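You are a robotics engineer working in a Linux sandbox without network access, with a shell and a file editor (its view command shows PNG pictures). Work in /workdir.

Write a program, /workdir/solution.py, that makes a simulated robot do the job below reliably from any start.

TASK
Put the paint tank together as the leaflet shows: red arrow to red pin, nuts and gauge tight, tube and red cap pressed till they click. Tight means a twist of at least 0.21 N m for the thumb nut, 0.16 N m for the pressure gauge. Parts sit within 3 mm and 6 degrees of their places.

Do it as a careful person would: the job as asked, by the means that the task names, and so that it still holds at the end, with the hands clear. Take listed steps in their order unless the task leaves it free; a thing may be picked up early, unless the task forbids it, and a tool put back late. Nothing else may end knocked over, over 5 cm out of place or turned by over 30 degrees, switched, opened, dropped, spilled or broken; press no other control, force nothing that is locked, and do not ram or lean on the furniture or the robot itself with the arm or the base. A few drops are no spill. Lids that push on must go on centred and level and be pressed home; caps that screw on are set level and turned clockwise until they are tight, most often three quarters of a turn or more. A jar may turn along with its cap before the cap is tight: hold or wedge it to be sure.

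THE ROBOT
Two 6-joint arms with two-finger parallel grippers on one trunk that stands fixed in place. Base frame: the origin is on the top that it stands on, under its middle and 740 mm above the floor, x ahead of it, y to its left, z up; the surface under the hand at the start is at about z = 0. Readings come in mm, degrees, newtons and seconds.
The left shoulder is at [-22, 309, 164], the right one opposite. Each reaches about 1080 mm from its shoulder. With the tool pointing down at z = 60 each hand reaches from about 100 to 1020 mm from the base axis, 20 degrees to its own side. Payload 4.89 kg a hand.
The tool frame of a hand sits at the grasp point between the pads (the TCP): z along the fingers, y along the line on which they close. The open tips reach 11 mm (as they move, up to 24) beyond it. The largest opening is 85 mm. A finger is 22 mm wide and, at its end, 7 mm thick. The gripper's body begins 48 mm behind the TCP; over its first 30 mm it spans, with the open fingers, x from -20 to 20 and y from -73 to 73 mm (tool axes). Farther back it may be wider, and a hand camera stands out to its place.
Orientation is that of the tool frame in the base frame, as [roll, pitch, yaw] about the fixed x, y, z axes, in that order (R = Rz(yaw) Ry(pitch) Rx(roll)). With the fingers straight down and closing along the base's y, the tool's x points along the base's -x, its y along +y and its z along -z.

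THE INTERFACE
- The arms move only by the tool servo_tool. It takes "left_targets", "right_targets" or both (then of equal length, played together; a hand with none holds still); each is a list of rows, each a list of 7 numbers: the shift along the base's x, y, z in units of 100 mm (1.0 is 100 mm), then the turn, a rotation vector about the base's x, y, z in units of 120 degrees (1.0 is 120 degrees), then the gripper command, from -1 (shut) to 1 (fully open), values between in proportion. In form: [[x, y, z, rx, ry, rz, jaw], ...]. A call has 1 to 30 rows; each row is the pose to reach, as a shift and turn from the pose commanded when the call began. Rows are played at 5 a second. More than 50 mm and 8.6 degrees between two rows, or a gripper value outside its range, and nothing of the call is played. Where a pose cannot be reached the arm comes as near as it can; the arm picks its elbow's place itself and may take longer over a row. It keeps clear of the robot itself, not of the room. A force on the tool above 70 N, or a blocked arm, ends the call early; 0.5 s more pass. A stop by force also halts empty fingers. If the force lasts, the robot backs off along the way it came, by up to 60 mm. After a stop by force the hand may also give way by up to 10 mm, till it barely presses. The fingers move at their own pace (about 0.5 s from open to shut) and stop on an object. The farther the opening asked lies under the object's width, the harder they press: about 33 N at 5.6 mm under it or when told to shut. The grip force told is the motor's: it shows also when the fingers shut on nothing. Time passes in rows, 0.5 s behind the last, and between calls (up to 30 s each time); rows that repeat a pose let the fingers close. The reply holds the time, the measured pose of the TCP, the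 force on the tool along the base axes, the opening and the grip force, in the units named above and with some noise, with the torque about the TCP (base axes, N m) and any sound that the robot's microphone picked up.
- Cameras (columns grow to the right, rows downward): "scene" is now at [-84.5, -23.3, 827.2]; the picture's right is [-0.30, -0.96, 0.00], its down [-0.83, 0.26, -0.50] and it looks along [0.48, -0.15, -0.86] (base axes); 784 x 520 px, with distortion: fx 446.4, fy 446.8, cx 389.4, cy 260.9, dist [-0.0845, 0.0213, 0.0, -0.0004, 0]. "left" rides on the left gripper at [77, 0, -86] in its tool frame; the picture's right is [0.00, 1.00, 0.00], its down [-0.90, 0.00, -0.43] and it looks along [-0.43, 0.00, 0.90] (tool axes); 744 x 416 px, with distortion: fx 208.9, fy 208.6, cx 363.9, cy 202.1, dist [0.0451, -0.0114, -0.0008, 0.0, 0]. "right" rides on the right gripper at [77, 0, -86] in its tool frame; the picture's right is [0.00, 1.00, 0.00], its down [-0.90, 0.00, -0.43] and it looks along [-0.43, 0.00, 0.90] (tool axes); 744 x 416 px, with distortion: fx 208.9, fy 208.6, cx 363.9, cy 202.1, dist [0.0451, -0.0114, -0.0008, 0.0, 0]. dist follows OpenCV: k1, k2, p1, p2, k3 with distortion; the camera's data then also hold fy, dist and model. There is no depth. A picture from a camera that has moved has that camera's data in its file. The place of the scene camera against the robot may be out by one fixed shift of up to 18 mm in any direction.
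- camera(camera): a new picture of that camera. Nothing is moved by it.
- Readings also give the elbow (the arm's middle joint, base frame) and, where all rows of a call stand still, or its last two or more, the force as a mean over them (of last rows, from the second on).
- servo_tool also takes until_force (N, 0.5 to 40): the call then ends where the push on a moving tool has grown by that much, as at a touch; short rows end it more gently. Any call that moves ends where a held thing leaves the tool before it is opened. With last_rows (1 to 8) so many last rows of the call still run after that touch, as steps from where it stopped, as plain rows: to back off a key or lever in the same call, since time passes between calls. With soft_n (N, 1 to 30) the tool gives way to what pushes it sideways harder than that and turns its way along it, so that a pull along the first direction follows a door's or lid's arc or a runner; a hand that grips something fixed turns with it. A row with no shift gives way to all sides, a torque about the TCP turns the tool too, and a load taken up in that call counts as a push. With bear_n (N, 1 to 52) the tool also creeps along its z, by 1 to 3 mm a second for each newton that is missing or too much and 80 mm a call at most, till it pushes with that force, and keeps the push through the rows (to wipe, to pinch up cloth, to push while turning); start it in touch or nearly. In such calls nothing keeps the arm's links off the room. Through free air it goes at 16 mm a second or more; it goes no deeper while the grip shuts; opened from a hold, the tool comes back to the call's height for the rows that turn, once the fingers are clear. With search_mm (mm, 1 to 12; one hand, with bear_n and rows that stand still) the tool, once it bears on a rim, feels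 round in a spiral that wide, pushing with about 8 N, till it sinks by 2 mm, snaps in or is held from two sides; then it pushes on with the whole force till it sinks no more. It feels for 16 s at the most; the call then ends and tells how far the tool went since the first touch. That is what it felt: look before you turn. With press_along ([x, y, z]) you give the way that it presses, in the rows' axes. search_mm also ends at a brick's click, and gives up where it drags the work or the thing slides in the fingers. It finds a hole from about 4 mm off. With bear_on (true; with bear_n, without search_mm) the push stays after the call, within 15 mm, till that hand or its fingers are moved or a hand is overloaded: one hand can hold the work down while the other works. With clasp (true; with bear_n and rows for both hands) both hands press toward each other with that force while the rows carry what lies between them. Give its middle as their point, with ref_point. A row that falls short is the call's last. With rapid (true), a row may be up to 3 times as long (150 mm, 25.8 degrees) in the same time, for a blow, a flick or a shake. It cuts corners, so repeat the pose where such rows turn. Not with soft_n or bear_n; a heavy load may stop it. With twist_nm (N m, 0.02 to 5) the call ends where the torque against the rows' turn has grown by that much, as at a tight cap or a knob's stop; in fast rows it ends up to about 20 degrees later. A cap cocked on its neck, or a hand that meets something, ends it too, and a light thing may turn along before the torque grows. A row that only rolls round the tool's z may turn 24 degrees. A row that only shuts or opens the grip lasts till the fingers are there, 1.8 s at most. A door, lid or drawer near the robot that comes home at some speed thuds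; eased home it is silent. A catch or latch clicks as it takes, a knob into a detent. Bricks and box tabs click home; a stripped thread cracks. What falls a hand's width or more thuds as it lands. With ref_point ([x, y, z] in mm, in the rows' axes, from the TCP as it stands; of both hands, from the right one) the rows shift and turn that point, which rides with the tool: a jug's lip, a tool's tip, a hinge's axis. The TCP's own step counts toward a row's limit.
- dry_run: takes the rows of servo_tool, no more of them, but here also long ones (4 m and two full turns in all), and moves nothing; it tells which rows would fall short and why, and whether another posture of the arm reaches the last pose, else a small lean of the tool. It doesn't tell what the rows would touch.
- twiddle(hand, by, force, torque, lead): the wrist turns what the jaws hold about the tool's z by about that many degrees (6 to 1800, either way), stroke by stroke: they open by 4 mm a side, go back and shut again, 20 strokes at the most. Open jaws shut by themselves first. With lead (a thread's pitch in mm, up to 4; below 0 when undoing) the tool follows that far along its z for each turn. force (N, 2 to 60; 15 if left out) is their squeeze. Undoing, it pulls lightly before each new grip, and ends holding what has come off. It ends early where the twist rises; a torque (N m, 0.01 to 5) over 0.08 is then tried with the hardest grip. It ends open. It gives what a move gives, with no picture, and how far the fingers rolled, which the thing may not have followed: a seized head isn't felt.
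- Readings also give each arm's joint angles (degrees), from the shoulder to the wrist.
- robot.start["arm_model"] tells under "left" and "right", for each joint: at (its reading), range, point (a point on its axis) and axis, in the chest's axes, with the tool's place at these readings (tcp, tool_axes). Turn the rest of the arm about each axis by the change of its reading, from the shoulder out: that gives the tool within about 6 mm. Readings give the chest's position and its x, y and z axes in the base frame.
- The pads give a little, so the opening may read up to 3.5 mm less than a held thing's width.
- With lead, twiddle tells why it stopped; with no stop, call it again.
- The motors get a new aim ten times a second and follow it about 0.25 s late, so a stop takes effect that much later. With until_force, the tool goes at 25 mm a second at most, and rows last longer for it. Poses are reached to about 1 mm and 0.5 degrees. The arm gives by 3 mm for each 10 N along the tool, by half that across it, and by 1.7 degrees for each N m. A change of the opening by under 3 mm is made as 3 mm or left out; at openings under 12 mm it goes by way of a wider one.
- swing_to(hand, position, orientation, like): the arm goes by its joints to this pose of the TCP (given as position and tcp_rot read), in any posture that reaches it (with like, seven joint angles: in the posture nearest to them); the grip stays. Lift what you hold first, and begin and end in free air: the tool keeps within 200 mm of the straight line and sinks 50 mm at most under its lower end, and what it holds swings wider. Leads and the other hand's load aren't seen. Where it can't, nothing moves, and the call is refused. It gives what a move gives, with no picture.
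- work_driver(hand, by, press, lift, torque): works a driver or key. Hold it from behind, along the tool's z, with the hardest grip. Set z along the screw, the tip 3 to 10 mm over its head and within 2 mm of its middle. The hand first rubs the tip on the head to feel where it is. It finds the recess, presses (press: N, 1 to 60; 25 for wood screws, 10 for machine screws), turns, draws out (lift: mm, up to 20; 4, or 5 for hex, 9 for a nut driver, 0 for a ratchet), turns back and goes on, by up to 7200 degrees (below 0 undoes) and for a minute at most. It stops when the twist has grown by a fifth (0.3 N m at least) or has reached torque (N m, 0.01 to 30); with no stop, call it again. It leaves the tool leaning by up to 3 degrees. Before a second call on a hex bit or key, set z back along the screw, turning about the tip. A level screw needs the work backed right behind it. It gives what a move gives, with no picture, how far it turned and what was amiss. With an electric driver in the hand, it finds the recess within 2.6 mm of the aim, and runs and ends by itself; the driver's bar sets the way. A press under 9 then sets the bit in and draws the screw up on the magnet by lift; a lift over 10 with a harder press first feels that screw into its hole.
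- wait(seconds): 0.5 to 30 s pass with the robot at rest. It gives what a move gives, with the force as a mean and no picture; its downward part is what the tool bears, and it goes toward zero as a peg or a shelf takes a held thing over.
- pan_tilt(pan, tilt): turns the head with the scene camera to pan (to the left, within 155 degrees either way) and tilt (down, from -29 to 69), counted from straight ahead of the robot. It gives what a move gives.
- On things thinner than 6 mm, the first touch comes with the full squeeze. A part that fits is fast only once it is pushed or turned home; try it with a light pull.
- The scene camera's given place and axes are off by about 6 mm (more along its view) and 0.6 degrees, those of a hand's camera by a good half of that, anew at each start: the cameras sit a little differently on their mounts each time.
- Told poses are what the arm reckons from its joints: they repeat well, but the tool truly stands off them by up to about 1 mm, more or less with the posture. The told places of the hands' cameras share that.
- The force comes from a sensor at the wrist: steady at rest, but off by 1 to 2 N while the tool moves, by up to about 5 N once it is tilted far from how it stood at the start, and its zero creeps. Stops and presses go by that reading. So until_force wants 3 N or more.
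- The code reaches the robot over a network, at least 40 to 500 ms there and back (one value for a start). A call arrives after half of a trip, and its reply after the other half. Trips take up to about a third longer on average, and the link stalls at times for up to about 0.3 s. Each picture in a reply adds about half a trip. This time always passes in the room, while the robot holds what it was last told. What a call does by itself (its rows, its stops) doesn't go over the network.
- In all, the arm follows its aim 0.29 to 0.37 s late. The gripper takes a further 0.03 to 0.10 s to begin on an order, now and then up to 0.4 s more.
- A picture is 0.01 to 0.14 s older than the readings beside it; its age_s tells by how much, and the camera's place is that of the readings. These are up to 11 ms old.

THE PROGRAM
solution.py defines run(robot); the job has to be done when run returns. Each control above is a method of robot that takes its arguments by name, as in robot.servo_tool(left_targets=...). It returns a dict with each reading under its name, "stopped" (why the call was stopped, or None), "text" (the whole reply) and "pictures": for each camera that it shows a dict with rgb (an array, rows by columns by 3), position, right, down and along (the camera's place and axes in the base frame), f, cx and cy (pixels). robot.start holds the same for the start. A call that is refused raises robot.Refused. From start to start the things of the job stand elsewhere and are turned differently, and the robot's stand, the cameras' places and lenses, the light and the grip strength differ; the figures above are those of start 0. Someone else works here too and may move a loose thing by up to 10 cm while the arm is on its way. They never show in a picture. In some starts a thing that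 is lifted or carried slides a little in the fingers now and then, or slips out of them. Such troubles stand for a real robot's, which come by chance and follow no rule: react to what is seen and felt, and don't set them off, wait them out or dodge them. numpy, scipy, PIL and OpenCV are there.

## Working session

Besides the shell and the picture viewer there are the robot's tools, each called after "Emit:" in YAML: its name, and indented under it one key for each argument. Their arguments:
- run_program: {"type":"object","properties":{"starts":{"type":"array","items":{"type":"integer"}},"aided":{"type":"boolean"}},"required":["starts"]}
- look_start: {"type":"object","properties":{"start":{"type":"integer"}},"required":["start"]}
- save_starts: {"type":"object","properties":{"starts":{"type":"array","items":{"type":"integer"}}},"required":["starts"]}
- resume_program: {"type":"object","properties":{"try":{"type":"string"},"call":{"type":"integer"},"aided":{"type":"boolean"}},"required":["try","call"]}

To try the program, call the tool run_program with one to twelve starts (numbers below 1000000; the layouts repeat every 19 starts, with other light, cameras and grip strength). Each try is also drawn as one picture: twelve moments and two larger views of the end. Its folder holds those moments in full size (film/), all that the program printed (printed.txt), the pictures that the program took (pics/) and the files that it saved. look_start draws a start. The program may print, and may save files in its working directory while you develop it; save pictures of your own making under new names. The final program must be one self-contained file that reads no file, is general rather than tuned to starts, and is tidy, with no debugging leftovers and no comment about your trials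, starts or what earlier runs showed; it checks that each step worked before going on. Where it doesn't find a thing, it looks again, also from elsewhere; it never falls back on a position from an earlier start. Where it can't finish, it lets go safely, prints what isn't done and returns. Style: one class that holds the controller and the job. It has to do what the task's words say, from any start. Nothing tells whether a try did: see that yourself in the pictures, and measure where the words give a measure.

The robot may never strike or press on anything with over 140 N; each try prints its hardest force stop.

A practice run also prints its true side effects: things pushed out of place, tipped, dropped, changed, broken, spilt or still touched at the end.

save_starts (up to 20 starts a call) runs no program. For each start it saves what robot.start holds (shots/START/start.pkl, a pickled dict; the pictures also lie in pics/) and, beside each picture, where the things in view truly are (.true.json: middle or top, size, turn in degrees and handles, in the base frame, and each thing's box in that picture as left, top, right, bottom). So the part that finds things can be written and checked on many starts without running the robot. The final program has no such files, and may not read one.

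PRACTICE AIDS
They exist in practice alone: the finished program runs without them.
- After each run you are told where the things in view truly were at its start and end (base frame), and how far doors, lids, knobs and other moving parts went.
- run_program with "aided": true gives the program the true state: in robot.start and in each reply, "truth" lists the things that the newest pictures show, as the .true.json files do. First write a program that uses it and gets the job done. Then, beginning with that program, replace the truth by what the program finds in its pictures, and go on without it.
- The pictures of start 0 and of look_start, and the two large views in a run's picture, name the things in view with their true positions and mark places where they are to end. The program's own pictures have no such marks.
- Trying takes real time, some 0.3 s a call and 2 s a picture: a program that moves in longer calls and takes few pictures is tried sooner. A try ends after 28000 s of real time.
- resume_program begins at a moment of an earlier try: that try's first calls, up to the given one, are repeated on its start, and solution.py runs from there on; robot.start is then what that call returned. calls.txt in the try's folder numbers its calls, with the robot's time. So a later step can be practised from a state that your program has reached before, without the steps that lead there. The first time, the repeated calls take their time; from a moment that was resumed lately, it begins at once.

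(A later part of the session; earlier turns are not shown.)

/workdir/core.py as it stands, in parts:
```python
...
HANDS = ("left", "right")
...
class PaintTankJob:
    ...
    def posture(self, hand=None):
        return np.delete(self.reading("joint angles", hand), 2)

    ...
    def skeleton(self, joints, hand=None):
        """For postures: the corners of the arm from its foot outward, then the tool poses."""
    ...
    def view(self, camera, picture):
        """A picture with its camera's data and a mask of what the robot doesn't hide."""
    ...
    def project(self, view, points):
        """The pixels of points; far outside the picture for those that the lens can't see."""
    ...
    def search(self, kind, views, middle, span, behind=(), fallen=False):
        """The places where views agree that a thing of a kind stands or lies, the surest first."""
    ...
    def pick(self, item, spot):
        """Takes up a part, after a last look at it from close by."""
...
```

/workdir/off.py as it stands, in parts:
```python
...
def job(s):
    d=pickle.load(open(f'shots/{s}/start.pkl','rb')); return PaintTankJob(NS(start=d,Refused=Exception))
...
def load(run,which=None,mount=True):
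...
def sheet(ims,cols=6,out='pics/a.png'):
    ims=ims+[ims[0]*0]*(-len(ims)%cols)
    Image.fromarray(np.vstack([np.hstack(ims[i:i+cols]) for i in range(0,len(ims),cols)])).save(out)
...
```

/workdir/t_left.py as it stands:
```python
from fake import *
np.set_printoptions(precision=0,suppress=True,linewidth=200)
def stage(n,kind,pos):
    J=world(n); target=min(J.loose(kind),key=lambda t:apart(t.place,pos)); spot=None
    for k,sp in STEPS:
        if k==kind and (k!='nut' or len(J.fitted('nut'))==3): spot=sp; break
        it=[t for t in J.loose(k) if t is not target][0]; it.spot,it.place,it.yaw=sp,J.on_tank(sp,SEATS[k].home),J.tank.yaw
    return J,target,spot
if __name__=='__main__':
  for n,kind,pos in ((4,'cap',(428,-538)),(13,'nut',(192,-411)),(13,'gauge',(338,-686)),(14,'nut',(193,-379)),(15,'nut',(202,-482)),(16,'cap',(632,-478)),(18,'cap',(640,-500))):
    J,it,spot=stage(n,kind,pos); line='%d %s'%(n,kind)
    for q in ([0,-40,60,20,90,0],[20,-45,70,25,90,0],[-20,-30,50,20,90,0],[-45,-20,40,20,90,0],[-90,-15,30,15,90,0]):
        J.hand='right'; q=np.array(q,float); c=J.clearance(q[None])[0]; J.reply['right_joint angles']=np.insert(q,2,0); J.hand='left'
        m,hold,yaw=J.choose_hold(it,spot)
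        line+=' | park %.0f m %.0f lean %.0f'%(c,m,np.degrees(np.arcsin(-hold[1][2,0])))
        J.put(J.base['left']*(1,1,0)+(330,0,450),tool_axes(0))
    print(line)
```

```bash
cd /workdir && grep -h -o -E "(hardest press|stops so far)[^']*" runs/0*/log.txt runs/0*/printed.txt | sed -E 's/[0-9]+(\.[0-9]+)?/N/g' | sort | uniq -c | sort -rn | head; python - <<'E'
import pickle,json,glob,numpy as np
d=pickle.load(open('shots/13/start.pkl','rb'))
m=d['arm_model']['right']
for k,v in m.items(): print(k,np.array(v).round(2).tolist() if k!='names' else v)
C=[l.split() for l in open('runs/033_start70/calls.txt')]
for f in sorted(glob.glob('runs/033_start70/pics/*_right.json'))[:3]: print(f,json.load(open(f)))
E
ls runs/033_start70/pics | sed -n '7,16p'; cat t_bind.py | head -40
```

```text
    449 hardest press of base, trunk or arm so far: N N
    223 stops so far: N, the hardest at N N
at [-28.9, -23.39, 0.0, 105.36, 82.04, 90.05, -28.96]
range [[-170.0, 170.0], [-95.0, 112.0], [0.0, 0.0], [2.0, 164.0], [-66.0, 273.0], [-170.0, 170.0], [-175.0, 175.0]]
point [[60.0, -420.0, 0.0], [126.7, -299.2, 0.0], [126.7, -299.2, 0.0], [-84.4, -332.3, 390.1], [255.5, -519.9, 444.9], [316.8, -408.7, 444.9], [404.5, -457.2, 345.0]]
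axis [[0.0, 0.0, 1.0], [0.48, 0.88, 0.0], [0.0, 0.0, 0.0], [0.48, 0.88, 0.0], [-0.48, -0.88, 0.0], [-0.88, 0.48, -0.0], [0.0, -0.0, -1.0]]
006_right.json
006_right.png
010_right.json
010_right.png
014_right.json
014_right.png
017_right.json
017_right.png
024_right.json
024_right.png
from t_left import *
import core,sys
def bind(J,it,hold,yaw,opening):
    p,R=tool_pose(hold,it.place,yaw); way=-R[:,2] if hold[2] else UP; out=[]
    for h in (0,24,48):
        q=J.solve((p+h*way)[None],R[None]); base=J.clearance(q,opening,it)[0]; line='h%d %s room %.1f:'%(h,q[0],base)
        T=list(J.things); tp=J.tank.place.copy()
        for k in sorted({t.kind for t in T}):
            J.things=[t for t in T if t.kind!=k]; r=J.clearance(q,opening,it)[0]
            if r>base+.05: line+=' -%s %.1f'%(k,r)
        J.things=T; w=J.wall; J.wall=None; r=J.clearance(q,opening,it)[0]; J.wall=w
        if r>base+.05: line+=' -wall %.1f'%r
        o=core.OWN_RESERVE; core.OWN_RESERVE=(-50,)*5; r=J.clearance(q,opening,it)[0]; core.OWN_RESERVE=o
        if r>base+.05: line+=' -self %.1f'%r
        print('    ',line)
if __name__=='__main__':
  for n,kind,pos in ((13,'gauge',(338,-686)),(13,'cap',(111,-614)),(15,'nut',(202,-482))):
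    J,it,spot=stage(n,kind,pos); g=GRIPS[kind]; res=[]
    for cost,hold in J.holds(it):
        m,yaw=J.approach(it,hold,it.pose,(0,24,48),g.opening); res.append((m,J.seat_approach(it,hold,spot)[0],hold,yaw))
    for m,ms,hold,yaw in sorted(res,key=lambda x:-x[0])[:2]:
        print(n,kind,'merit %.1f seat %.1f lean %.0f'%(m,ms,np.degrees(np.arcsin(-hold[1][2,0]))),hold[2]); bind(J,it,hold,yaw,g.opening)Traceback (most recent call last):
  File "<stdin>", line 4, in <module>
numpy._core._exceptions._UFuncOutputCastingError: Cannot cast ufunc 'multiply' output from dtype('float64') to dtype('bool') with casting rule 'same_kind'
```

```bash
cd /workdir && cat runs/033_start70/pics/006_right.json | head -c 700; echo; cat > tl.py <<'E'
"""timeline of a plain run: tcp at each picture"""
import json,glob,sys,numpy as np
run=sys.argv[1]; a,b=(int(x) for x in sys.argv[2:4])
C=[l.split() for l in open(f'runs/{run}/calls.txt')]
cams=[(int(c[0]),float(c[1])) for c in C if c[3]=='camera']
F=sorted(f for f in glob.glob(f'runs/{run}/pics/*.json') if '/000_' not in f)
prev=0
for (n,t),f in zip(cams,F):
    d=json.load(open(f)); r,dn,al=(np.array(d[k]) for k in('right','down','along'))
    x=-0.9*dn-0.43*al; z=-0.43*dn+0.9*al; p=np.array(d['position'])-77*x+86*z
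    if a<=n<=b and not(p[2]>250 and len(sys.argv)>4): print(f[-14:-11],'call',n,'t',t,p.round().astype(int),'lean %.0f'%np.degrees(np.arccos(-z[2]/np.linalg.norm(z))),' '.join('%s%.1f'%(c[3][0],float(c[1])-float(C[int(c[0])-2][1])) for c in C[prev:n-2]))
    prev=n
E
python tl.py 033_start70 80 200 x | cut -c1-170; echo ...; python tl.py 033_start70 380 700 x | cut -c1-170
```

```text
{"position": [295.4, -352.0, 345.6], "right": [0.0018, 1.0, 0.0013], "down": [0.9031, -0.0022, 0.4295], "along": [0.4295, 0.0004, -0.9031], "f": 208.9, "cx": 363.9, "cy": 202.1, "fy": 208.6, "dist": [0.0451, -0.0114, -0.0008, 0.0, 0], "model": "radial", "age_s": 0.073}
101 call 82 t 153.6 [ 326 -346  248] lean 0 s2.2 s3.6 s1.2 s1.8 s1.4 s1.3
106 call 86 t 159.9 [ 423 -128   81] lean 0 s1.8 s3.2
111 call 91 t 166.6 [ 423 -129   33] lean 0 s1.5 s2.4 s1.4
151 call 125 t 235.1 [ 422 -129   80] lean 0 s14.1 s3.4
156 call 130 t 241.6 [ 422 -128   32] lean 0 s1.5 s2.4 s1.2
195 call 164 t 310.7 [ 420 -130   80] lean 0 s13.2 s3.2
200 call 169 t 317.2 [ 421 -129   34] lean 0 s1.5 s2.4 s1.2
203 call 172 t 320.4 [ 420 -129   80] lean 0 s1.9
210 call 178 t 330.0 [ 326 -345  198] lean 0 s3.3
220 call 187 t 348.4 [ 327 -345  247] lean 0 s2.7 s4.0 s1.2 s1.6 s1.2 s5.1 s1.2
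224 call 191 t 357.9 [ 255 -107   76] lean 0 s3.5 s4.6
229 call 196 t 364.2 [ 254 -106   28] lean 0 s1.3 s2.4 s1.2
...
461 call 411 t 1341.5 [ 336 -677  116] lean 40 s7.8 s5.3
466 call 416 t 1348.4 [ 337 -678   69] lean 40 s1.3 s2.4 s1.8
485 call 435 t 1376.9 [ 326 -393  235] lean 0 s1.7 s2.1 s1.3 s1.8 s3.9 s1.0 s1.0 s1.0 s1.0 s1.2 s1.4 s1.0 s2.1
495 call 444 t 1478.0 [ 324 -393  232] lean 0 s1.4 s2.5 t64.7 t27.1 s1.2 s1.8 s1.1
499 call 448 t 1484.8 [ 417 -665  194] lean 20 s1.9 s3.5
504 call 453 t 1491.1 [ 417 -665  146] lean 20 s1.3 s2.4 s1.2
523 call 471 t 1526.5 [ 325 -347  244] lean 0 s1.9 s6.8 s5.9 s1.2 s3.0 s2.7
535 call 483 t 1548.7 [ 124 -608   68] lean 70 s1.4 s2.6 s2.0 s1.0 s1.0 s1.0 s1.0 s1.8 s2.9 s6.1
723 call 667 t 1891.3 [ 125 -608   69] lean 70 s5.2 s6.4
729 call 673 t 1900.4 [ 125 -607   22] lean 69 s1.4 s2.9 s1.1 s1.8
733 call 677 t 1908.6 [ 445 -205  140] lean 69 s1.7 s5.1
746 call 690 t 1928.2 [ 323 -300  242] lean 0 s1.9 s1.8 s3.0 s1.9 s1.0 s1.0 s1.0 s1.0 s1.1 s1.7 s2.9
```

```bash
cd /workdir && python tl.py 033_start70 360 392 | cut -c1-170; python tl.py 033_start70 483 500 | cut -c1-170; python tl.py 033_start70 91 100 | cut -c1-170;  python tl.py 033_start70 130 140 | cut -c1-170; grep -n -E "leant|blocked" runs/0{22_start32,28_start40,31_start44,23_start51}/log.txt | cut -c1-230 | head -20
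```

```text
411 call 363 t 1211.3 [ 270 -402  204] lean 0 s1.3 s1.9
420 call 371 t 1260.9 [ 269 -402  202] lean 0 s1.5 s2.4 t39.0 s1.7 s1.8 s1.9
424 call 375 t 1270.9 [ 336 -677  115] lean 45 s2.6 s6.1
433 call 384 t 1288.2 [ 369 -346  261] lean 0 s1.3 s3.2 s1.6 s1.2 s1.6 s1.2 s5.8
436 call 387 t 1291.6 [ 424 -196  340] lean 0 s2.0
439 call 390 t 1296.4 [ 325 -321  400] lean 0 s3.4
535 call 483 t 1548.7 [ 124 -608   68] lean 70 s1.4 s2.6 s2.0 s1.0 s1.0 s1.0 s1.0 s1.8 s2.9 s6.1
544 call 492 t 1564.0 [ 369 -348  260] lean 0 s1.3 s2.7 s1.1 s1.2 s1.6 s1.2 s4.8
547 call 495 t 1567.4 [ 424 -196  340] lean 0 s2.0
550 call 498 t 1572.3 [ 324 -322  399] lean 0 s3.5
111 call 91 t 166.6 [ 423 -129   33] lean 0 s1.5 s2.4 s1.4
119 call 98 t 176.8 [ 372 -345  261] lean 0 s1.7 s1.2 s1.0 s1.4 s3.6
156 call 130 t 241.6 [ 422 -128   32] lean 0 s1.5 s2.4 s1.2
164 call 137 t 252.8 [ 318 -283  260] lean 0 s1.9 s1.2 s1.0 s1.4 s4.4
168 call 140 t 257.5 [ 449 -135  341] lean 0 s3.3
runs/022_start32/log.txt:153:      call 206 servo_tool 388.5 [336.6, -677.0, 116.0] F [-0.3, 1.7, -0.3] w 52.8 ['the right upper arm leant on something, up to 17 N']
runs/022_start32/log.txt:156:      call 209 servo_tool 391.5 [336.3, -677.4, 106.3] F [-0.1, 1.9, 0.4] w 52.8 ['the right upper arm leant on something, up to 7 N']
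runs/028_start40/log.txt:65:      call 133 servo_tool 293.2 [415.5, -466.3, 208.9] F [0.8, -0.4, -1.8] w 4.8 ['the right forearm leant on something, up to 57 N', 'stopped in row 8 (right hand): the arm was blocked (forearm on some
runs/031_start44/log.txt:273:      call 448 servo_tool 937.6 [392.5, -513.6, 145.0] F [-1.6, -0.7, 0.9] w 44.4 ['the right wrist leant on something, up to 14 N']
```

View /workdir/runs/024_start30/film.png

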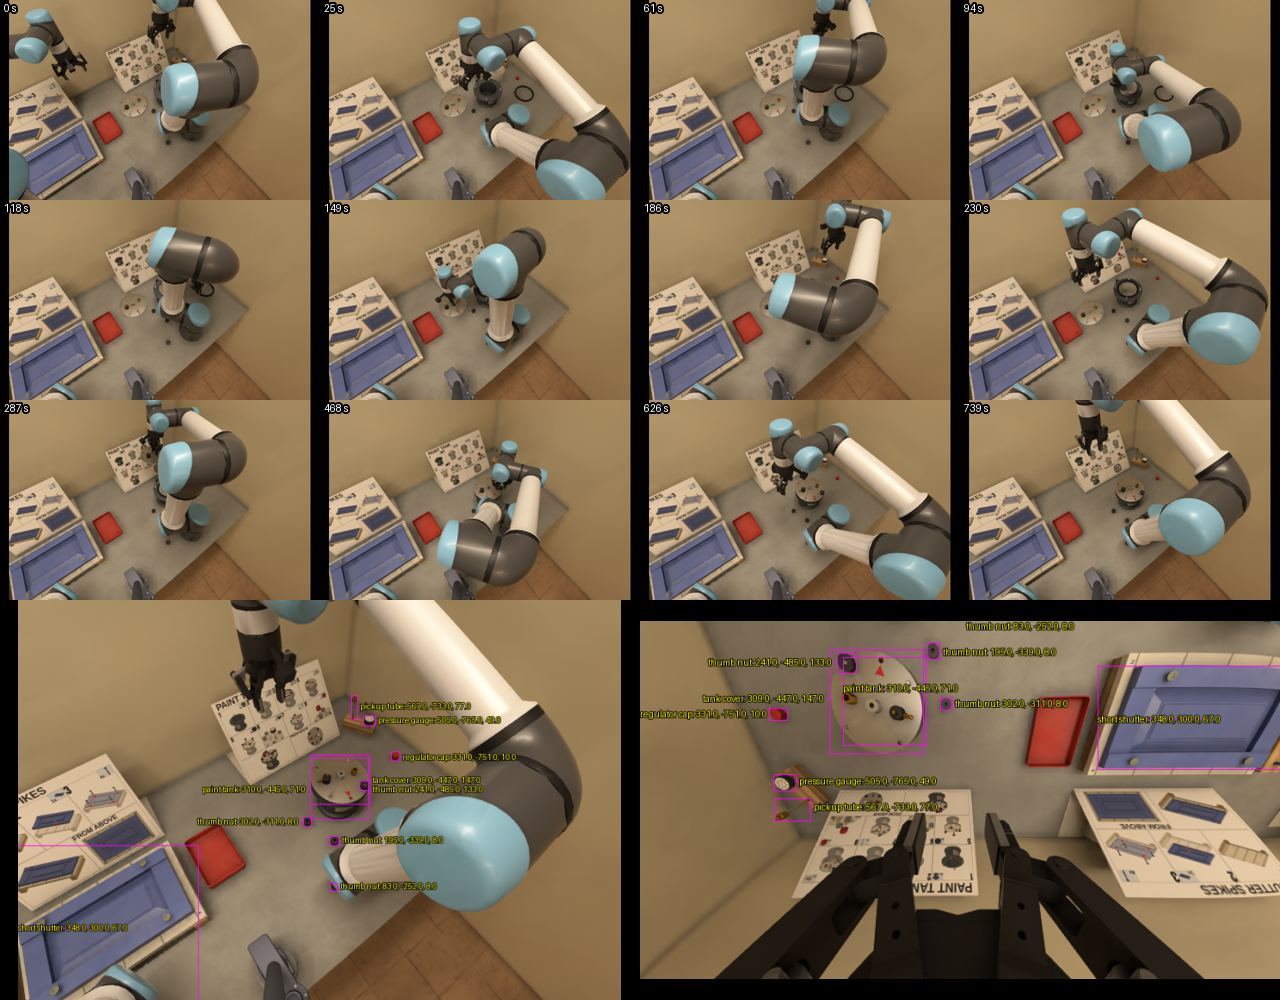

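```bash
cd /workdir && sed -n 58,70p runs/028_start40/log.txt | cut -c1-260; cat runs/026_start30/printed.txt | head; python - <<'E'
import json
d=json.load(open('shots/13/pics/000_scene.true.json'))
print({k:v for k,v in d.items() if k!='things'})
for t in d['things']:
    if 'tank' in t['name']: print(t)
E
cat tankmoves.py; python tankmoves.py 2>/dev/null | tail -20
```

```text
      view 23 call 124 ['run', 'pick'] [('liner', [455.0, -434.0], 0.0, -105.0, 0), (' tank', [328.0, -245.0], 0.0, -90.0, 0)]
   locate liner True [ 454.9 -433.8    0. ] 0.0
      view 24 call 129 ['run', 'pick'] [('liner', [455.0, -433.0], 0.0, -106.0, 0), (' tank', [328.0, -245.0], 0.0, -90.0, 0)]
   regard [ 454.9 -434.     0.1] -> [ 0.1  0.7 -0.1 -0.  -0.1 -0.3]
      view 25 call 132 ['run', 'pick'] [('liner', [455.0, -433.0], 47.0, -106.0, 0), (' tank', [328.0, -245.0], 0.0, -90.0, 0)]
   regard [ 455.1 -432.7   47.6] -> [ 0.1 -0.4 -0.2  0.  -0.1  0. ]
   hold lean -0 w 4.8 [-12.3  -7.8 125.5 117.6  92.6   0. ]
      call 133 servo_tool 293.2 [415.5, -466.3, 208.9] F [0.8, -0.4, -1.8] w 4.8 ['the right forearm leant on something, up to 57 N', 'stopped in row 8 (right hand): the arm was blocked (forearm on something outside)']
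put_back [] call 134 t 294
      view 26 call 142 ['tour', 'look_from'] [('liner', [455.0, -434.0], 0.0, -106.0, 0), (' tank', [328.0, -245.0], 0.0, -90.0, 0)]
      view 27 call 145 ['tour', 'look_from'] [('liner', [455.0, -434.0], 0.0, -106.0, 0), (' tank', [328.0, -245.0], 0.0, -90.0, 0)]
      view 28 call 148 ['tour', 'look_from'] [('liner', [455.0, -434.0], 0.0, -106.0, 0), (' tank', [328.0, -245.0], 0.0, -90.0, 0)]
      view 29 call 151 ['tour', 'look_from'] [('liner', [455.0, -434.0], 0.0, -106.0, 0), (' tank', [328.0, -245.0], 0.0, -90.0, 0)]
setback: the cover has left the fingers
setback: the arm was stopped: stopped in row 18 (right hand): the force on the tool passed its limit at 85 N (the readings are from after the stop); the commanded pose is now the measured one
setback: the arm fell short of its pose
setback: the arm fell short of its pose
setback: the arm was stopped: stopped in row 12 (right hand): the arm was blocked (upper arm on something outside); the commanded pose is now the measured one
setback: the nut is not to be seen in its seat
{'time_s': 0.0}
{'name': 'tank liner', 'centre': [447.0, -539.0, 51.0], 'size': [107.0, 107.0, 102.0], 'yaw': -89.0, 'tilt': 0, 'foot_top_z': [0.0, 102.0], 'box': [417, 133, 463, 193]}
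{'name': 'tank cover', 'centre': [425.0, -128.0, 20.0], 'size': [184.0, 184.0, 40.0], 'yaw': -91.0, 'tilt': 0, 'foot_top_z': [0.0, 40.0], 'box': [258, 226, 338, 297]}
{'name': 'paint tank', 'centre': [328.0, -345.0, 71.0], 'size': [184.0, 184.0, 141.0], 'yaw': -90.0, 'tilt': 0, 'foot_top_z': [0.0, 141.0], 'box': [358, 179, 443, 273]}
import sys,re
for run in sys.argv[1:]:
    last=None; ctx=[]
    for l in open(f'runs/{run}/log.txt'):
        m=re.search(r"' tank', \[([-\d.]+), ([-\d.]+)\], [\d.-]+, ([-\d.]+)",l)
        if m:
            now=[float(x) for x in m.groups()]
            if last and max(abs(a-b) for a,b in zip(now,last))>1.5: print(run,last,'->',now); print(''.join(ctx[-5:]),end='')
            last=now; ctx=[]
        else: ctx.append(re.sub(' +',' ',l)[:230].rstrip()+'\n')
```

```bash
cd /workdir && cat > t_arm.py <<'E'
from off import *
ims=[]
for s in (0,3,7,13,9,11):
    J=job(s); pic=J.robot.start['pictures']['scene']; v=J.view('scene',pic); im=cv2.resize(pic['rgb'],None,fx=3,fy=3,interpolation=cv2.INTER_CUBIC)
    best=None
    for h in HANDS:
        c,pt,fr=J.skeleton(J.posture(h)[None],h); c=c[0]
        for i in (5,6,7):
            ax=c[i+1]-c[i]; ax/=np.linalg.norm(ax); u=np.cross(ax,(.3,.5,.8)); u/=np.linalg.norm(u); w=np.cross(ax,u)
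            for L,col in ((60,(255,0,0)),(0,(0,255,0))):
                P=c[i]-L*ax+40*(np.cos(np.linspace(0,6.3,40))[:,None]*u+np.sin(np.linspace(0,6.3,40))[:,None]*w)
                cv2.polylines(im,[(J.project(v,P)*3+1).astype(np.int32)],False,col,1,cv2.LINE_AA)
        m=J.project(v,c[6:8].mean(0)); d=np.abs(m-(392,260)).max()
        if best is None or d<best[0]: best=d,m
    x,y=(best[1]*3).astype(int); im=cv2.copyMakeBorder(im,400,400,400,400,0)
    x,y=np.clip(x,0,2350),np.clip(y,0,1560)
    ims.append(cv2.resize(im[y:y+800,x:x+800],(440,440),interpolation=cv2.INTER_AREA))
sheet(ims,3)
E
python t_arm.py
```

```text
(no output)
```

View /workdir/pics/a.png

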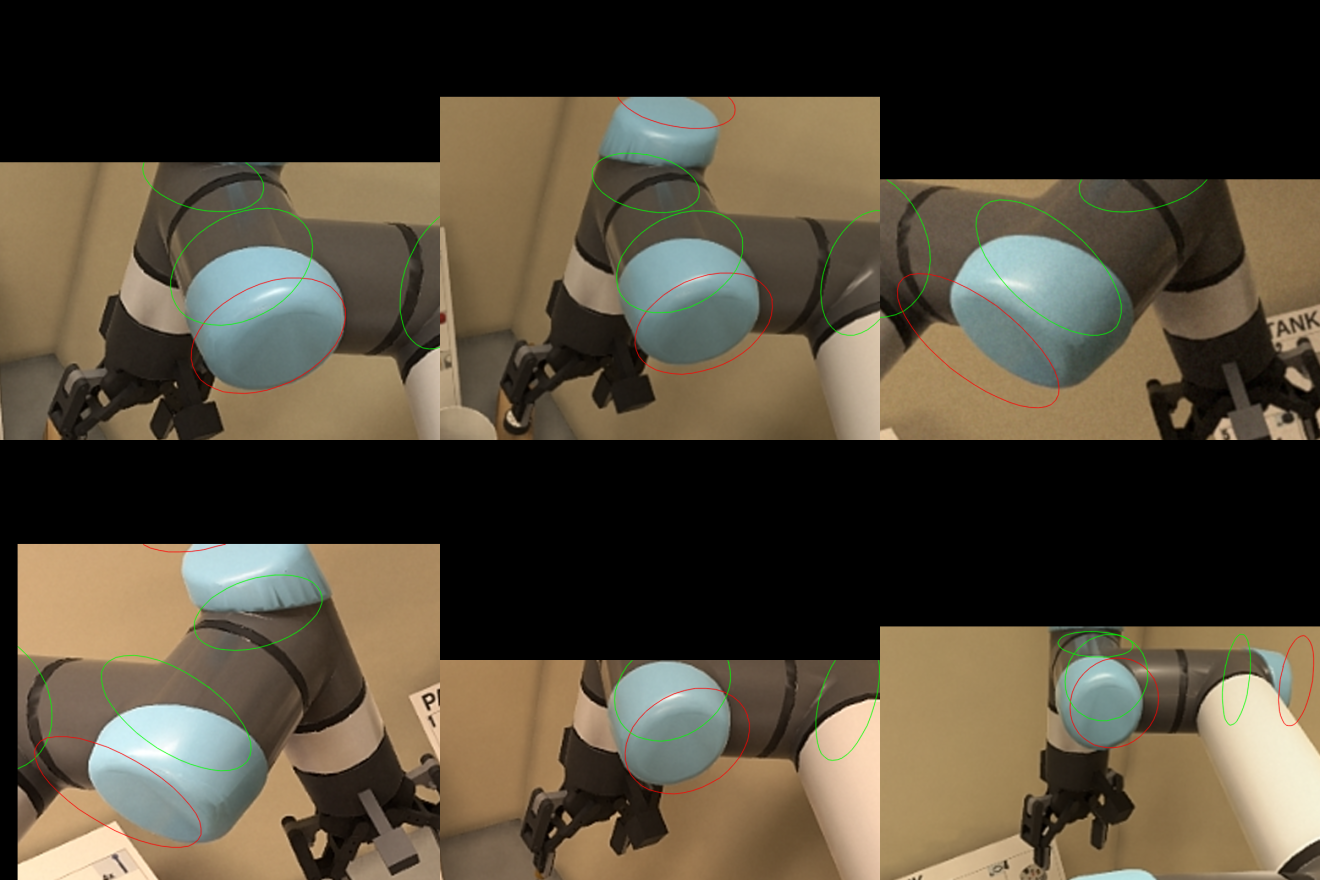

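```bash
cd /workdir && cat > solution.py <<'E'
def run(robot):
    print([l[:260] for l in robot.start["text"].splitlines() if not l.startswith(("left", "chest", "head"))])
E
```

```text
(no output)
```

Emit:
resume_program:
  try: "033_start70"
  call: 378

```text
start 70: the program ran to its end; ended at 1277 s after 0 calls; force stops 0; side effects: tank nut is still touched; picture: runs/035_start70/film.png
truly, at the start (base frame, mm): tank liner middle [447.0, -539.0, 51.0], turned -89.0 degrees; rubber gasket middle [287.0, -530.0, 4.0], turned -95.0 degrees; tank cover middle [425.0, -128.0, 20.0], turned -91.0 degrees; thumb nut middle [201.0, -188.0, 8.0], turned -179.0 degrees; thumb nut middle [77.0, -106.0, 8.0], turned 167.0 degrees; thumb nut middle [192.0, -411.0, 8.0], turned -142.0 degrees; thumb nut middle [257.0, -106.0, 8.0], turned -26.0 degrees; pressure gauge middle [338.0, -686.0, 49.0], turned -71.0 degrees; pickup tube middle [404.0, -664.0, 77.0], turned -71.0 degrees; regulator cap middle [111.0, -614.0, 10.0], turned -97.0 degrees; paint tank middle [328.0, -345.0, 71.0], turned -90.0 degrees; red scrap tray middle [378.0, 85.0, 14.0], turned -90.0 degrees; fitting block middle [371.0, -675.0, 20.0], turned -71.0 degrees; mangled spike middle [438.0, 260.0, 46.0], turned -90.0 degrees; leaflet middle [645.0, -388.0, 133.0], turned -89.0 degrees
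truly, at the end (base frame, mm): tank liner middle [327.0, -346.0, 63.0], turned -61.0 degrees; tank cover middle [327.0, -346.0, 140.0], turned -90.0 degrees; thumb nut middle [383.0, -289.0, 134.0], turned 131.0 degrees; thumb nut middle [383.0, -401.0, 134.0], turned 59.0 degrees; thumb nut middle [271.0, -290.0, 134.0], turned -49.0 degrees; pressure gauge middle [338.0, -686.0, 49.0], turned -71.0 degrees; pickup tube middle [408.0, -666.0, 77.0], turned -71.0 degrees; regulator cap middle [111.0, -614.0, 10.0], turned -97.0 degrees; fitting block middle [371.0, -675.0, 20.0], turned -71.0 degrees; paint tank middle [327.0, -345.0, 71.0], turned -90.0 degrees; short shutter middle [348.0, 400.0, 67.0], turned -90.0 degrees; leaflet middle [645.0, -388.0, 133.0], turned -89.0 degrees; mangled spike middle [438.0, 260.0, 46.0], turned -90.0 degrees; leaflet middle [642.0, 400.0, 133.0], turned -90.0 degrees; mangled spike middle [258.0, 260.0, 46.0], turned -90.0 degrees
['time_s: 1277.0', 'right_position: [337.9, -680.1, 75.0]', 'right_tcp_rot: [180.0, -45.2, -92.0]', 'right_ft_force: [-0.2, -1.0, -0.5]', 'right_wrist_torque: [0.09, -0.07, 0.01]', 'right_grip_width: 52.8', 'right_grip_force: 0.1', 'right_joint angles: [-44.0, 15.0, 0.0, 154.3, 203.3, 121.9, -142.0]', 'right_elbow: [143.9, -491.0, 575.0]', "right joints allow a turn about the tool's z of: [310.0, -30.0]", 'the right forearm leant on something, up to 70 N', 'hardest press of base, trunk or arm so far: 68 N', 'stops so far: 2', 'stopped in row 5 (right hand): the arm was blocked (forearm on something outside); the commanded pose is now the measured one']
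```

```bash
cd /workdir
cat solution.py
```

```text
def run(robot):
    print([l[:260] for l in robot.start["text"].splitlines() if not l.startswith(("left", "chest", "head"))])
```

Emit:
resume_program:
  try: "033_start70"
  call: 486

```text
start 70: the program ran to its end; ended at 1548 s after 0 calls; force stops 0; side effects: none; picture: runs/036_start70/film.png
truly, at the start (base frame, mm): tank liner middle [447.0, -539.0, 51.0], turned -89.0 degrees; rubber gasket middle [287.0, -530.0, 4.0], turned -95.0 degrees; tank cover middle [425.0, -128.0, 20.0], turned -91.0 degrees; thumb nut middle [201.0, -188.0, 8.0], turned -179.0 degrees; thumb nut middle [77.0, -106.0, 8.0], turned 167.0 degrees; thumb nut middle [192.0, -411.0, 8.0], turned -142.0 degrees; thumb nut middle [257.0, -106.0, 8.0], turned -26.0 degrees; pressure gauge middle [338.0, -686.0, 49.0], turned -71.0 degrees; pickup tube middle [404.0, -664.0, 77.0], turned -71.0 degrees; regulator cap middle [111.0, -614.0, 10.0], turned -97.0 degrees; paint tank middle [328.0, -345.0, 71.0], turned -90.0 degrees; red scrap tray middle [378.0, 85.0, 14.0], turned -90.0 degrees; fitting block middle [371.0, -675.0, 20.0], turned -71.0 degrees; mangled spike middle [438.0, 260.0, 46.0], turned -90.0 degrees; leaflet middle [645.0, -388.0, 133.0], turned -89.0 degrees
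truly, at the end (base frame, mm): tank cover middle [326.0, -346.0, 140.0], turned -91.0 degrees; thumb nut middle [383.0, -290.0, 134.0], turned 130.0 degrees; thumb nut middle [381.0, -402.0, 134.0], turned 59.0 degrees; thumb nut middle [271.0, -289.0, 134.0], turned -49.0 degrees; pressure gauge middle [325.0, -393.0, 157.0], turned -29.0 degrees; pickup tube middle [368.0, -356.0, 133.0], turned 114.0 degrees; regulator cap middle [111.0, -614.0, 10.0], turned -97.0 degrees; paint tank middle [326.0, -346.0, 71.0], turned -91.0 degrees; short shutter middle [348.0, 400.0, 67.0], turned -90.0 degrees; mangled spike middle [438.0, 260.0, 46.0], turned -90.0 degrees; leaflet middle [642.0, 400.0, 133.0], turned -90.0 degrees; mangled spike middle [258.0, 260.0, 46.0], turned -90.0 degrees
['time_s: 1548.0', 'right_position: [124.3, -608.3, 85.6]', 'right_tcp_rot: [118.0, -47.2, -88.5]', 'right_ft_force: [-2.5, 2.1, -0.9]', 'right_wrist_torque: [-0.09, -0.01, 0.38]', 'right_grip_width: 44.4', 'right_grip_force: 0.1', 'right_joint angles: [-47.0, 3.1, 0.0, 151.6, 108.9, 152.8, -80.2]', 'right_elbow: [80.9, -432.0, 588.0]', "right joints allow a turn about the tool's z of: [120.0, -20.0]", 'hardest press of base, trunk or arm so far: 68 N', 'stops so far: 2']
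```

```bash
cd /workdir && python - <<'E'
import glob,re
rows=[]
for f in sorted(glob.glob('runs/0[23]*/log.txt')):
    if f[5:8]<'022': continue
    L=open(f).read().split('\n')
    for i,l in enumerate(L):
        if l.startswith('pick ['):
            t=[];lean=None;pl=''
            for x in L[i+1:i+16]:
                if not x.startswith(' '): break
                if 'TOUCH' in x or 'limit' in x: t.append(re.search(r'(\[[^\]]*\] F \[[^\]]*\])',x).group(1)+x[x.index("['"):][10:24])
                if 'locate' in x: pl=x.split('True')[-1]
                m=re.search(r'hold lean (-?\d+)',x)
                if m: lean=int(m.group(1))
            if (lean is not None and abs(lean)>=45) or (t and lean is not None): print(f[5:16],l.split("'")[1],lean,pl[:24],t)
E
```

```text
022_start24 gasket -56  [ 328.8 -344.7    0. ]  []
022_start32 nut -65  [ 328.3 -346.4  120. ]  []
022_start32 cap -70  [ 327.  -347.8  120. ]  []
022_start33 nut -65  [ 326.8 -341.9  120. ]  []
022_start34 nut -70  [ 324.9 -446.3  120. ]  []
023_start27 gasket -50  [ 327.5 -345.9    0. ]  []
023_start51 nut -69  [ 326.7 -346.2  120. ]  []
023_start51 cap -70  [ 325.9 -348.2  120. ]  []Traceback (most recent call last):
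  File "<stdin>", line 11, in <module>
AttributeError: 'NoneType' object has no attribute 'group'
```

```bash
cd /workdir && python - <<'E'
import glob,re
for f in sorted(glob.glob('runs/0[23]*/log.txt')):
    if f[5:8]<'022': continue
    L=open(f).read().split('\n')
    for i,l in enumerate(L):
        if l.startswith('pick ['):
            t=[];lean=None;pl=''
            for x in L[i+1:i+16]:
                if not x.startswith(' '): break
                m=re.search(r'(\[[^\]]*\] F \[[^\]]*\])',x)
                if m and ('TOUCH' in x or 'limit' in x): t.append(m.group(1)+x[x.index("['"):][10:24])
                if 'locate' in x: pl=x.split('True')[-1]
                m=re.search(r'hold lean (-?\d+)',x)
                if m: lean=int(m.group(1)); break
            if (lean is not None and abs(lean)>=45) or (t and lean is not None): print(f[5:16],l.split("'")[1],lean,pl[:24],t)
E
grep -h "passed its limit" runs/0[23]*/log.txt runs/0[23]*/printed.txt | cut -c1-200
```

```text
022_start24 gasket -56  [ 103.2 -569.3    0. ]  []
022_start32 nut -65  [ 191.2 -411.2    0. ]  []
022_start32 cap -70  [ 111.4 -614.2    0. ]  []
022_start33 nut -65  [ 193.3 -377.7    0. ]  []
022_start34 nut -70  [ 199.5 -482.8    0. ]  []
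023_start27 gasket -50  [ 170.7 -647.3    0. ]  []
023_start51 nut -69  [ 191.2 -411.9    0. ]  []
023_start51 cap -70  [ 110.9 -615.     0. ]  []
029_start43 gasket -57  [ 101.8 -568.7    0. ]  []
031_start47 nut -45  [ 426.7 -129.6    0. ]  []
032_start48 nut -50  [371.   80.7  13.9] 0.0 []
032_start52 nut -55  [497.2   8.6  12.9] 0.0 []
032_start52 nut -65  [ 193.3 -376.7    0. ]  []
032_start55 nut -60  [430.8  86.6  12.8] 0.0 []
032_start55 gauge -90  [ 362.6 -266.1   20.1]  []
032_start55 cap -70  [ 449.9 -394.4   13.3]  []
034_start70 nut -70  [ 190.1 -410.5    0. ]  ['[207.0, -423.1, 21.8] F [-2.4, 4.1, -1.8]in row 8 (righ']
      call 60 servo_tool 115.5 [289.0, -382.8, 32.7] F [-0.1, 0.8, 4.8] w 0.0 ['stopped in row 1 (right hand): the force on the tool passed its limit at 112 N (the readings are from after the stop)']
      call 216 servo_tool 536.5 [309.7, -313.1, 123.8] F [1.3, -0.3, -0.1] w 54.8 ['stopped in row 11 (right hand): the force on the tool passed its limit at 163 N (the readings are from after the sto
   !! pick Setback('the arm was stopped: stopped in row 11 (right hand): the force on the tool passed its limit at 163 N (the readings are from after the stop); the commanded pose is now the measured 
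      call 194 servo_tool 450.3 [306.4, -313.9, 121.8] F [0.9, -0.8, -0.4] w 47.6 ['stopped in row 18 (right hand): the force on the tool passed its limit at 85 N (the readings are from after the stop
   !! pick Setback('the arm was stopped: stopped in row 18 (right hand): the force on the tool passed its limit at 85 N (the readings are from after the stop); the commanded pose is now the measured o
setback: the arm was stopped: stopped in row 11 (right hand): the force on the tool passed its limit at 163 N (the readings are from after the stop); the commanded pose is now the measured one
setback: the arm was stopped: stopped in row 18 (right hand): the force on the tool passed its limit at 85 N (the readings are from after the stop); the commanded pose is now the measured one
```

```bash
cd /workdir && python tl.py 033_start70 196 420 | grep -v -E "\] lean 0 s[0-9.]+$" | cut -c1-170;  python tl.py 033_start70 448 484 | cut -c1-170; tail -10 runs/033_start70/calls.txt | tr '\n' ';'; echo; python tl.py 033_start70 28 90 | cut -c1-150
```

```text
229 call 196 t 364.2 [ 254 -106   28] lean 0 s1.3 s2.4 s1.2
234 call 200 t 370.2 [ 364 -372  302] lean 0 s1.9 s2.8
250 call 215 t 391.0 [ 270 -402  211] lean 0 s2.1 s1.8 s1.5 s1.8 s3.5 s1.0 s1.0 s1.0 s1.0 s1.2 s1.4 s1.0 s1.1
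262 call 225 t 528.9 [ 200 -188   76] lean 0 s1.4 s2.4 t61.8 t62.1 s1.0 s1.8 s2.5 s3.5
267 call 230 t 535.8 [ 198 -188   28] lean 0 s1.3 s2.4 s1.9
271 call 234 t 541.5 [ 372 -347  301] lean 0 s1.7 s2.6
286 call 248 t 559.7 [ 381 -289  210] lean 0 s1.8 s1.8 s2.3 s1.8 s1.0 s1.0 s1.0 s1.0 s1.6 s1.4 s1.0 s1.2
298 call 258 t 700.3 [  75 -107   75] lean 1 s1.4 s2.4 t62.4 t64.0 s1.6 s1.8 s2.5 s3.2
303 call 263 t 706.6 [  74 -108   28] lean 0 s1.4 s2.4 s1.2
307 call 267 t 713.5 [ 368 -361  301] lean 0 s1.8 s3.8
322 call 281 t 730.6 [ 382 -400  211] lean 0 s1.7 s1.8 s1.7 s1.8 s1.0 s1.0 s1.0 s1.0 s1.2 s1.4 s1.0 s1.2
334 call 291 t 872.7 [ 240 -449   38] lean 70 s1.5 s2.4 t62.0 t63.2 s1.6 s1.8 s2.4 s5.8
340 call 297 t 880.2 [ 203 -421   21] lean 70 s1.4 s2.5 s1.0 s1.2
345 call 302 t 894.1 [ 368 -105  133] lean 70 s1.7 s7.8 s3.0
361 call 317 t 921.2 [ 270 -292  211] lean 0 s2.1 s1.8 s1.7 s1.8 s5.8 s1.0 s1.0 s1.0 s1.0 s1.2 s1.4 s1.0 s5.0
373 call 327 t 1057.4 [ 270 -290  204] lean 0 s1.5 s2.4 t62.7 t63.3 s1.0 s1.8 s1.0 s1.1
382 call 335 t 1106.9 [ 269 -291  202] lean 0 s1.5 s2.4 t39.3 s1.0 s1.8 s2.2
386 call 339 t 1111.3 [ 380 -401  205] lean 0 s1.3 s1.7
394 call 347 t 1157.2 [ 380 -401  202] lean 0 s1.5 s2.4 t36.1 s1.0 s1.8 s1.7
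398 call 351 t 1161.3 [ 380 -289  205] lean 0 s1.3 s1.5
407 call 359 t 1206.8 [ 379 -290  201] lean 0 s1.5 s2.4 t35.6 s1.6 s1.8 s1.3
411 call 363 t 1211.3 [ 270 -402  204] lean 0 s1.3 s1.9
420 call 371 t 1260.9 [ 269 -402  202] lean 0 s1.5 s2.4 t39.0 s1.7 s1.8 s1.9
424 call 375 t 1270.9 [ 336 -677  115] lean 45 s2.6 s6.1
433 call 384 t 1288.2 [ 369 -346  261] lean 0 s1.3 s3.2 s1.6 s1.2 s1.6 s1.2 s5.8
447 call 398 t 1314.4 [ 280 -346  261] lean 0 s5.3 s5.0 s1.6
461 call 411 t 1341.5 [ 336 -677  116] lean 40 s7.8 s5.3
466 call 416 t 1348.4 [ 337 -678   69] lean 40 s1.3 s2.4 s1.8
470 call 420 t 1355.1 [ 268 -287  289] lean 40 s1.7 s3.6
499 call 448 t 1484.8 [ 417 -665  194] lean 20 s1.9 s3.5
504 call 453 t 1491.1 [ 417 -665  146] lean 20 s1.3 s2.4 s1.2
508 call 457 t 1498.0 [ 318 -330  307] lean 20 s1.9 s3.7
511 call 460 t 1500.7 [ 348 -309  333] lean 20 s1.4
514 call 463 t 1503.6 [ 322 -342  314] lean 19 s1.5
523 call 471 t 1526.5 [ 325 -347  244] lean 0 s1.9 s6.8 s5.9 s1.2 s3.0 s2.7
535 call 483 t 1548.7 [ 124 -608   68] lean 70 s1.4 s2.6 s2.0 s1.0 s1.0 s1.0 s1.0 s1.8 s2.9 s6.1
690 1928.2 s camera;691 1929.7 s servo_tool;692 1932.3 s servo_tool;693 1934.1 s servo_tool;694 1935.1 s servo_tool;695 1936.1 s servo_tool;696 1937.1 s servo_tool;697 1938.9 s servo_tool;698 1939.9 s servo_tool;699 1942.4 s servo_tool;
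035 call 28 t 47.6 [ 458 -534  340] lean 0 s3.4
040 call 32 t 67.3 [ 468 -492  161] lean 3 s16.2 s2.1
046 call 37 t 73.6 [ 469 -491  113] lean 3 s1.3 s2.4 s1.2
050 call 40 t 76.9 [ 468 -491  161] lean 3 s1.9
053 call 43 t 80.6 [ 370 -527  279] lean 3 s2.3
057 call 46 t 84.6 [ 326 -293  279] lean 3 s2.6
069 call 55 t 108.2 [ 326 -344  249] lean 0 s2.1 s6.8 s6.2 s1.2 s3.2 s1.4 s1.3
074 call 59 t 116.3 [ 340 -498   74] lean 0 s1.8 s4.9
080 call 64 t 122.7 [ 340 -499   27] lean 0 s1.4 s2.4 s1.2
083 call 67 t 125.8 [ 340 -498   74] lean 0 s1.7
088 call 71 t 136.6 [ 444 -191  270] lean 0 s8.2 s1.2
091 call 74 t 140.7 [ 300 -403  193] lean 0 s2.8
101 call 82 t 153.6 [ 326 -346  248] lean 0 s2.2 s3.6 s1.2 s1.8 s1.4 s1.3
106 call 86 t 159.9 [ 423 -128   81] lean 0 s1.8 s3.2
```

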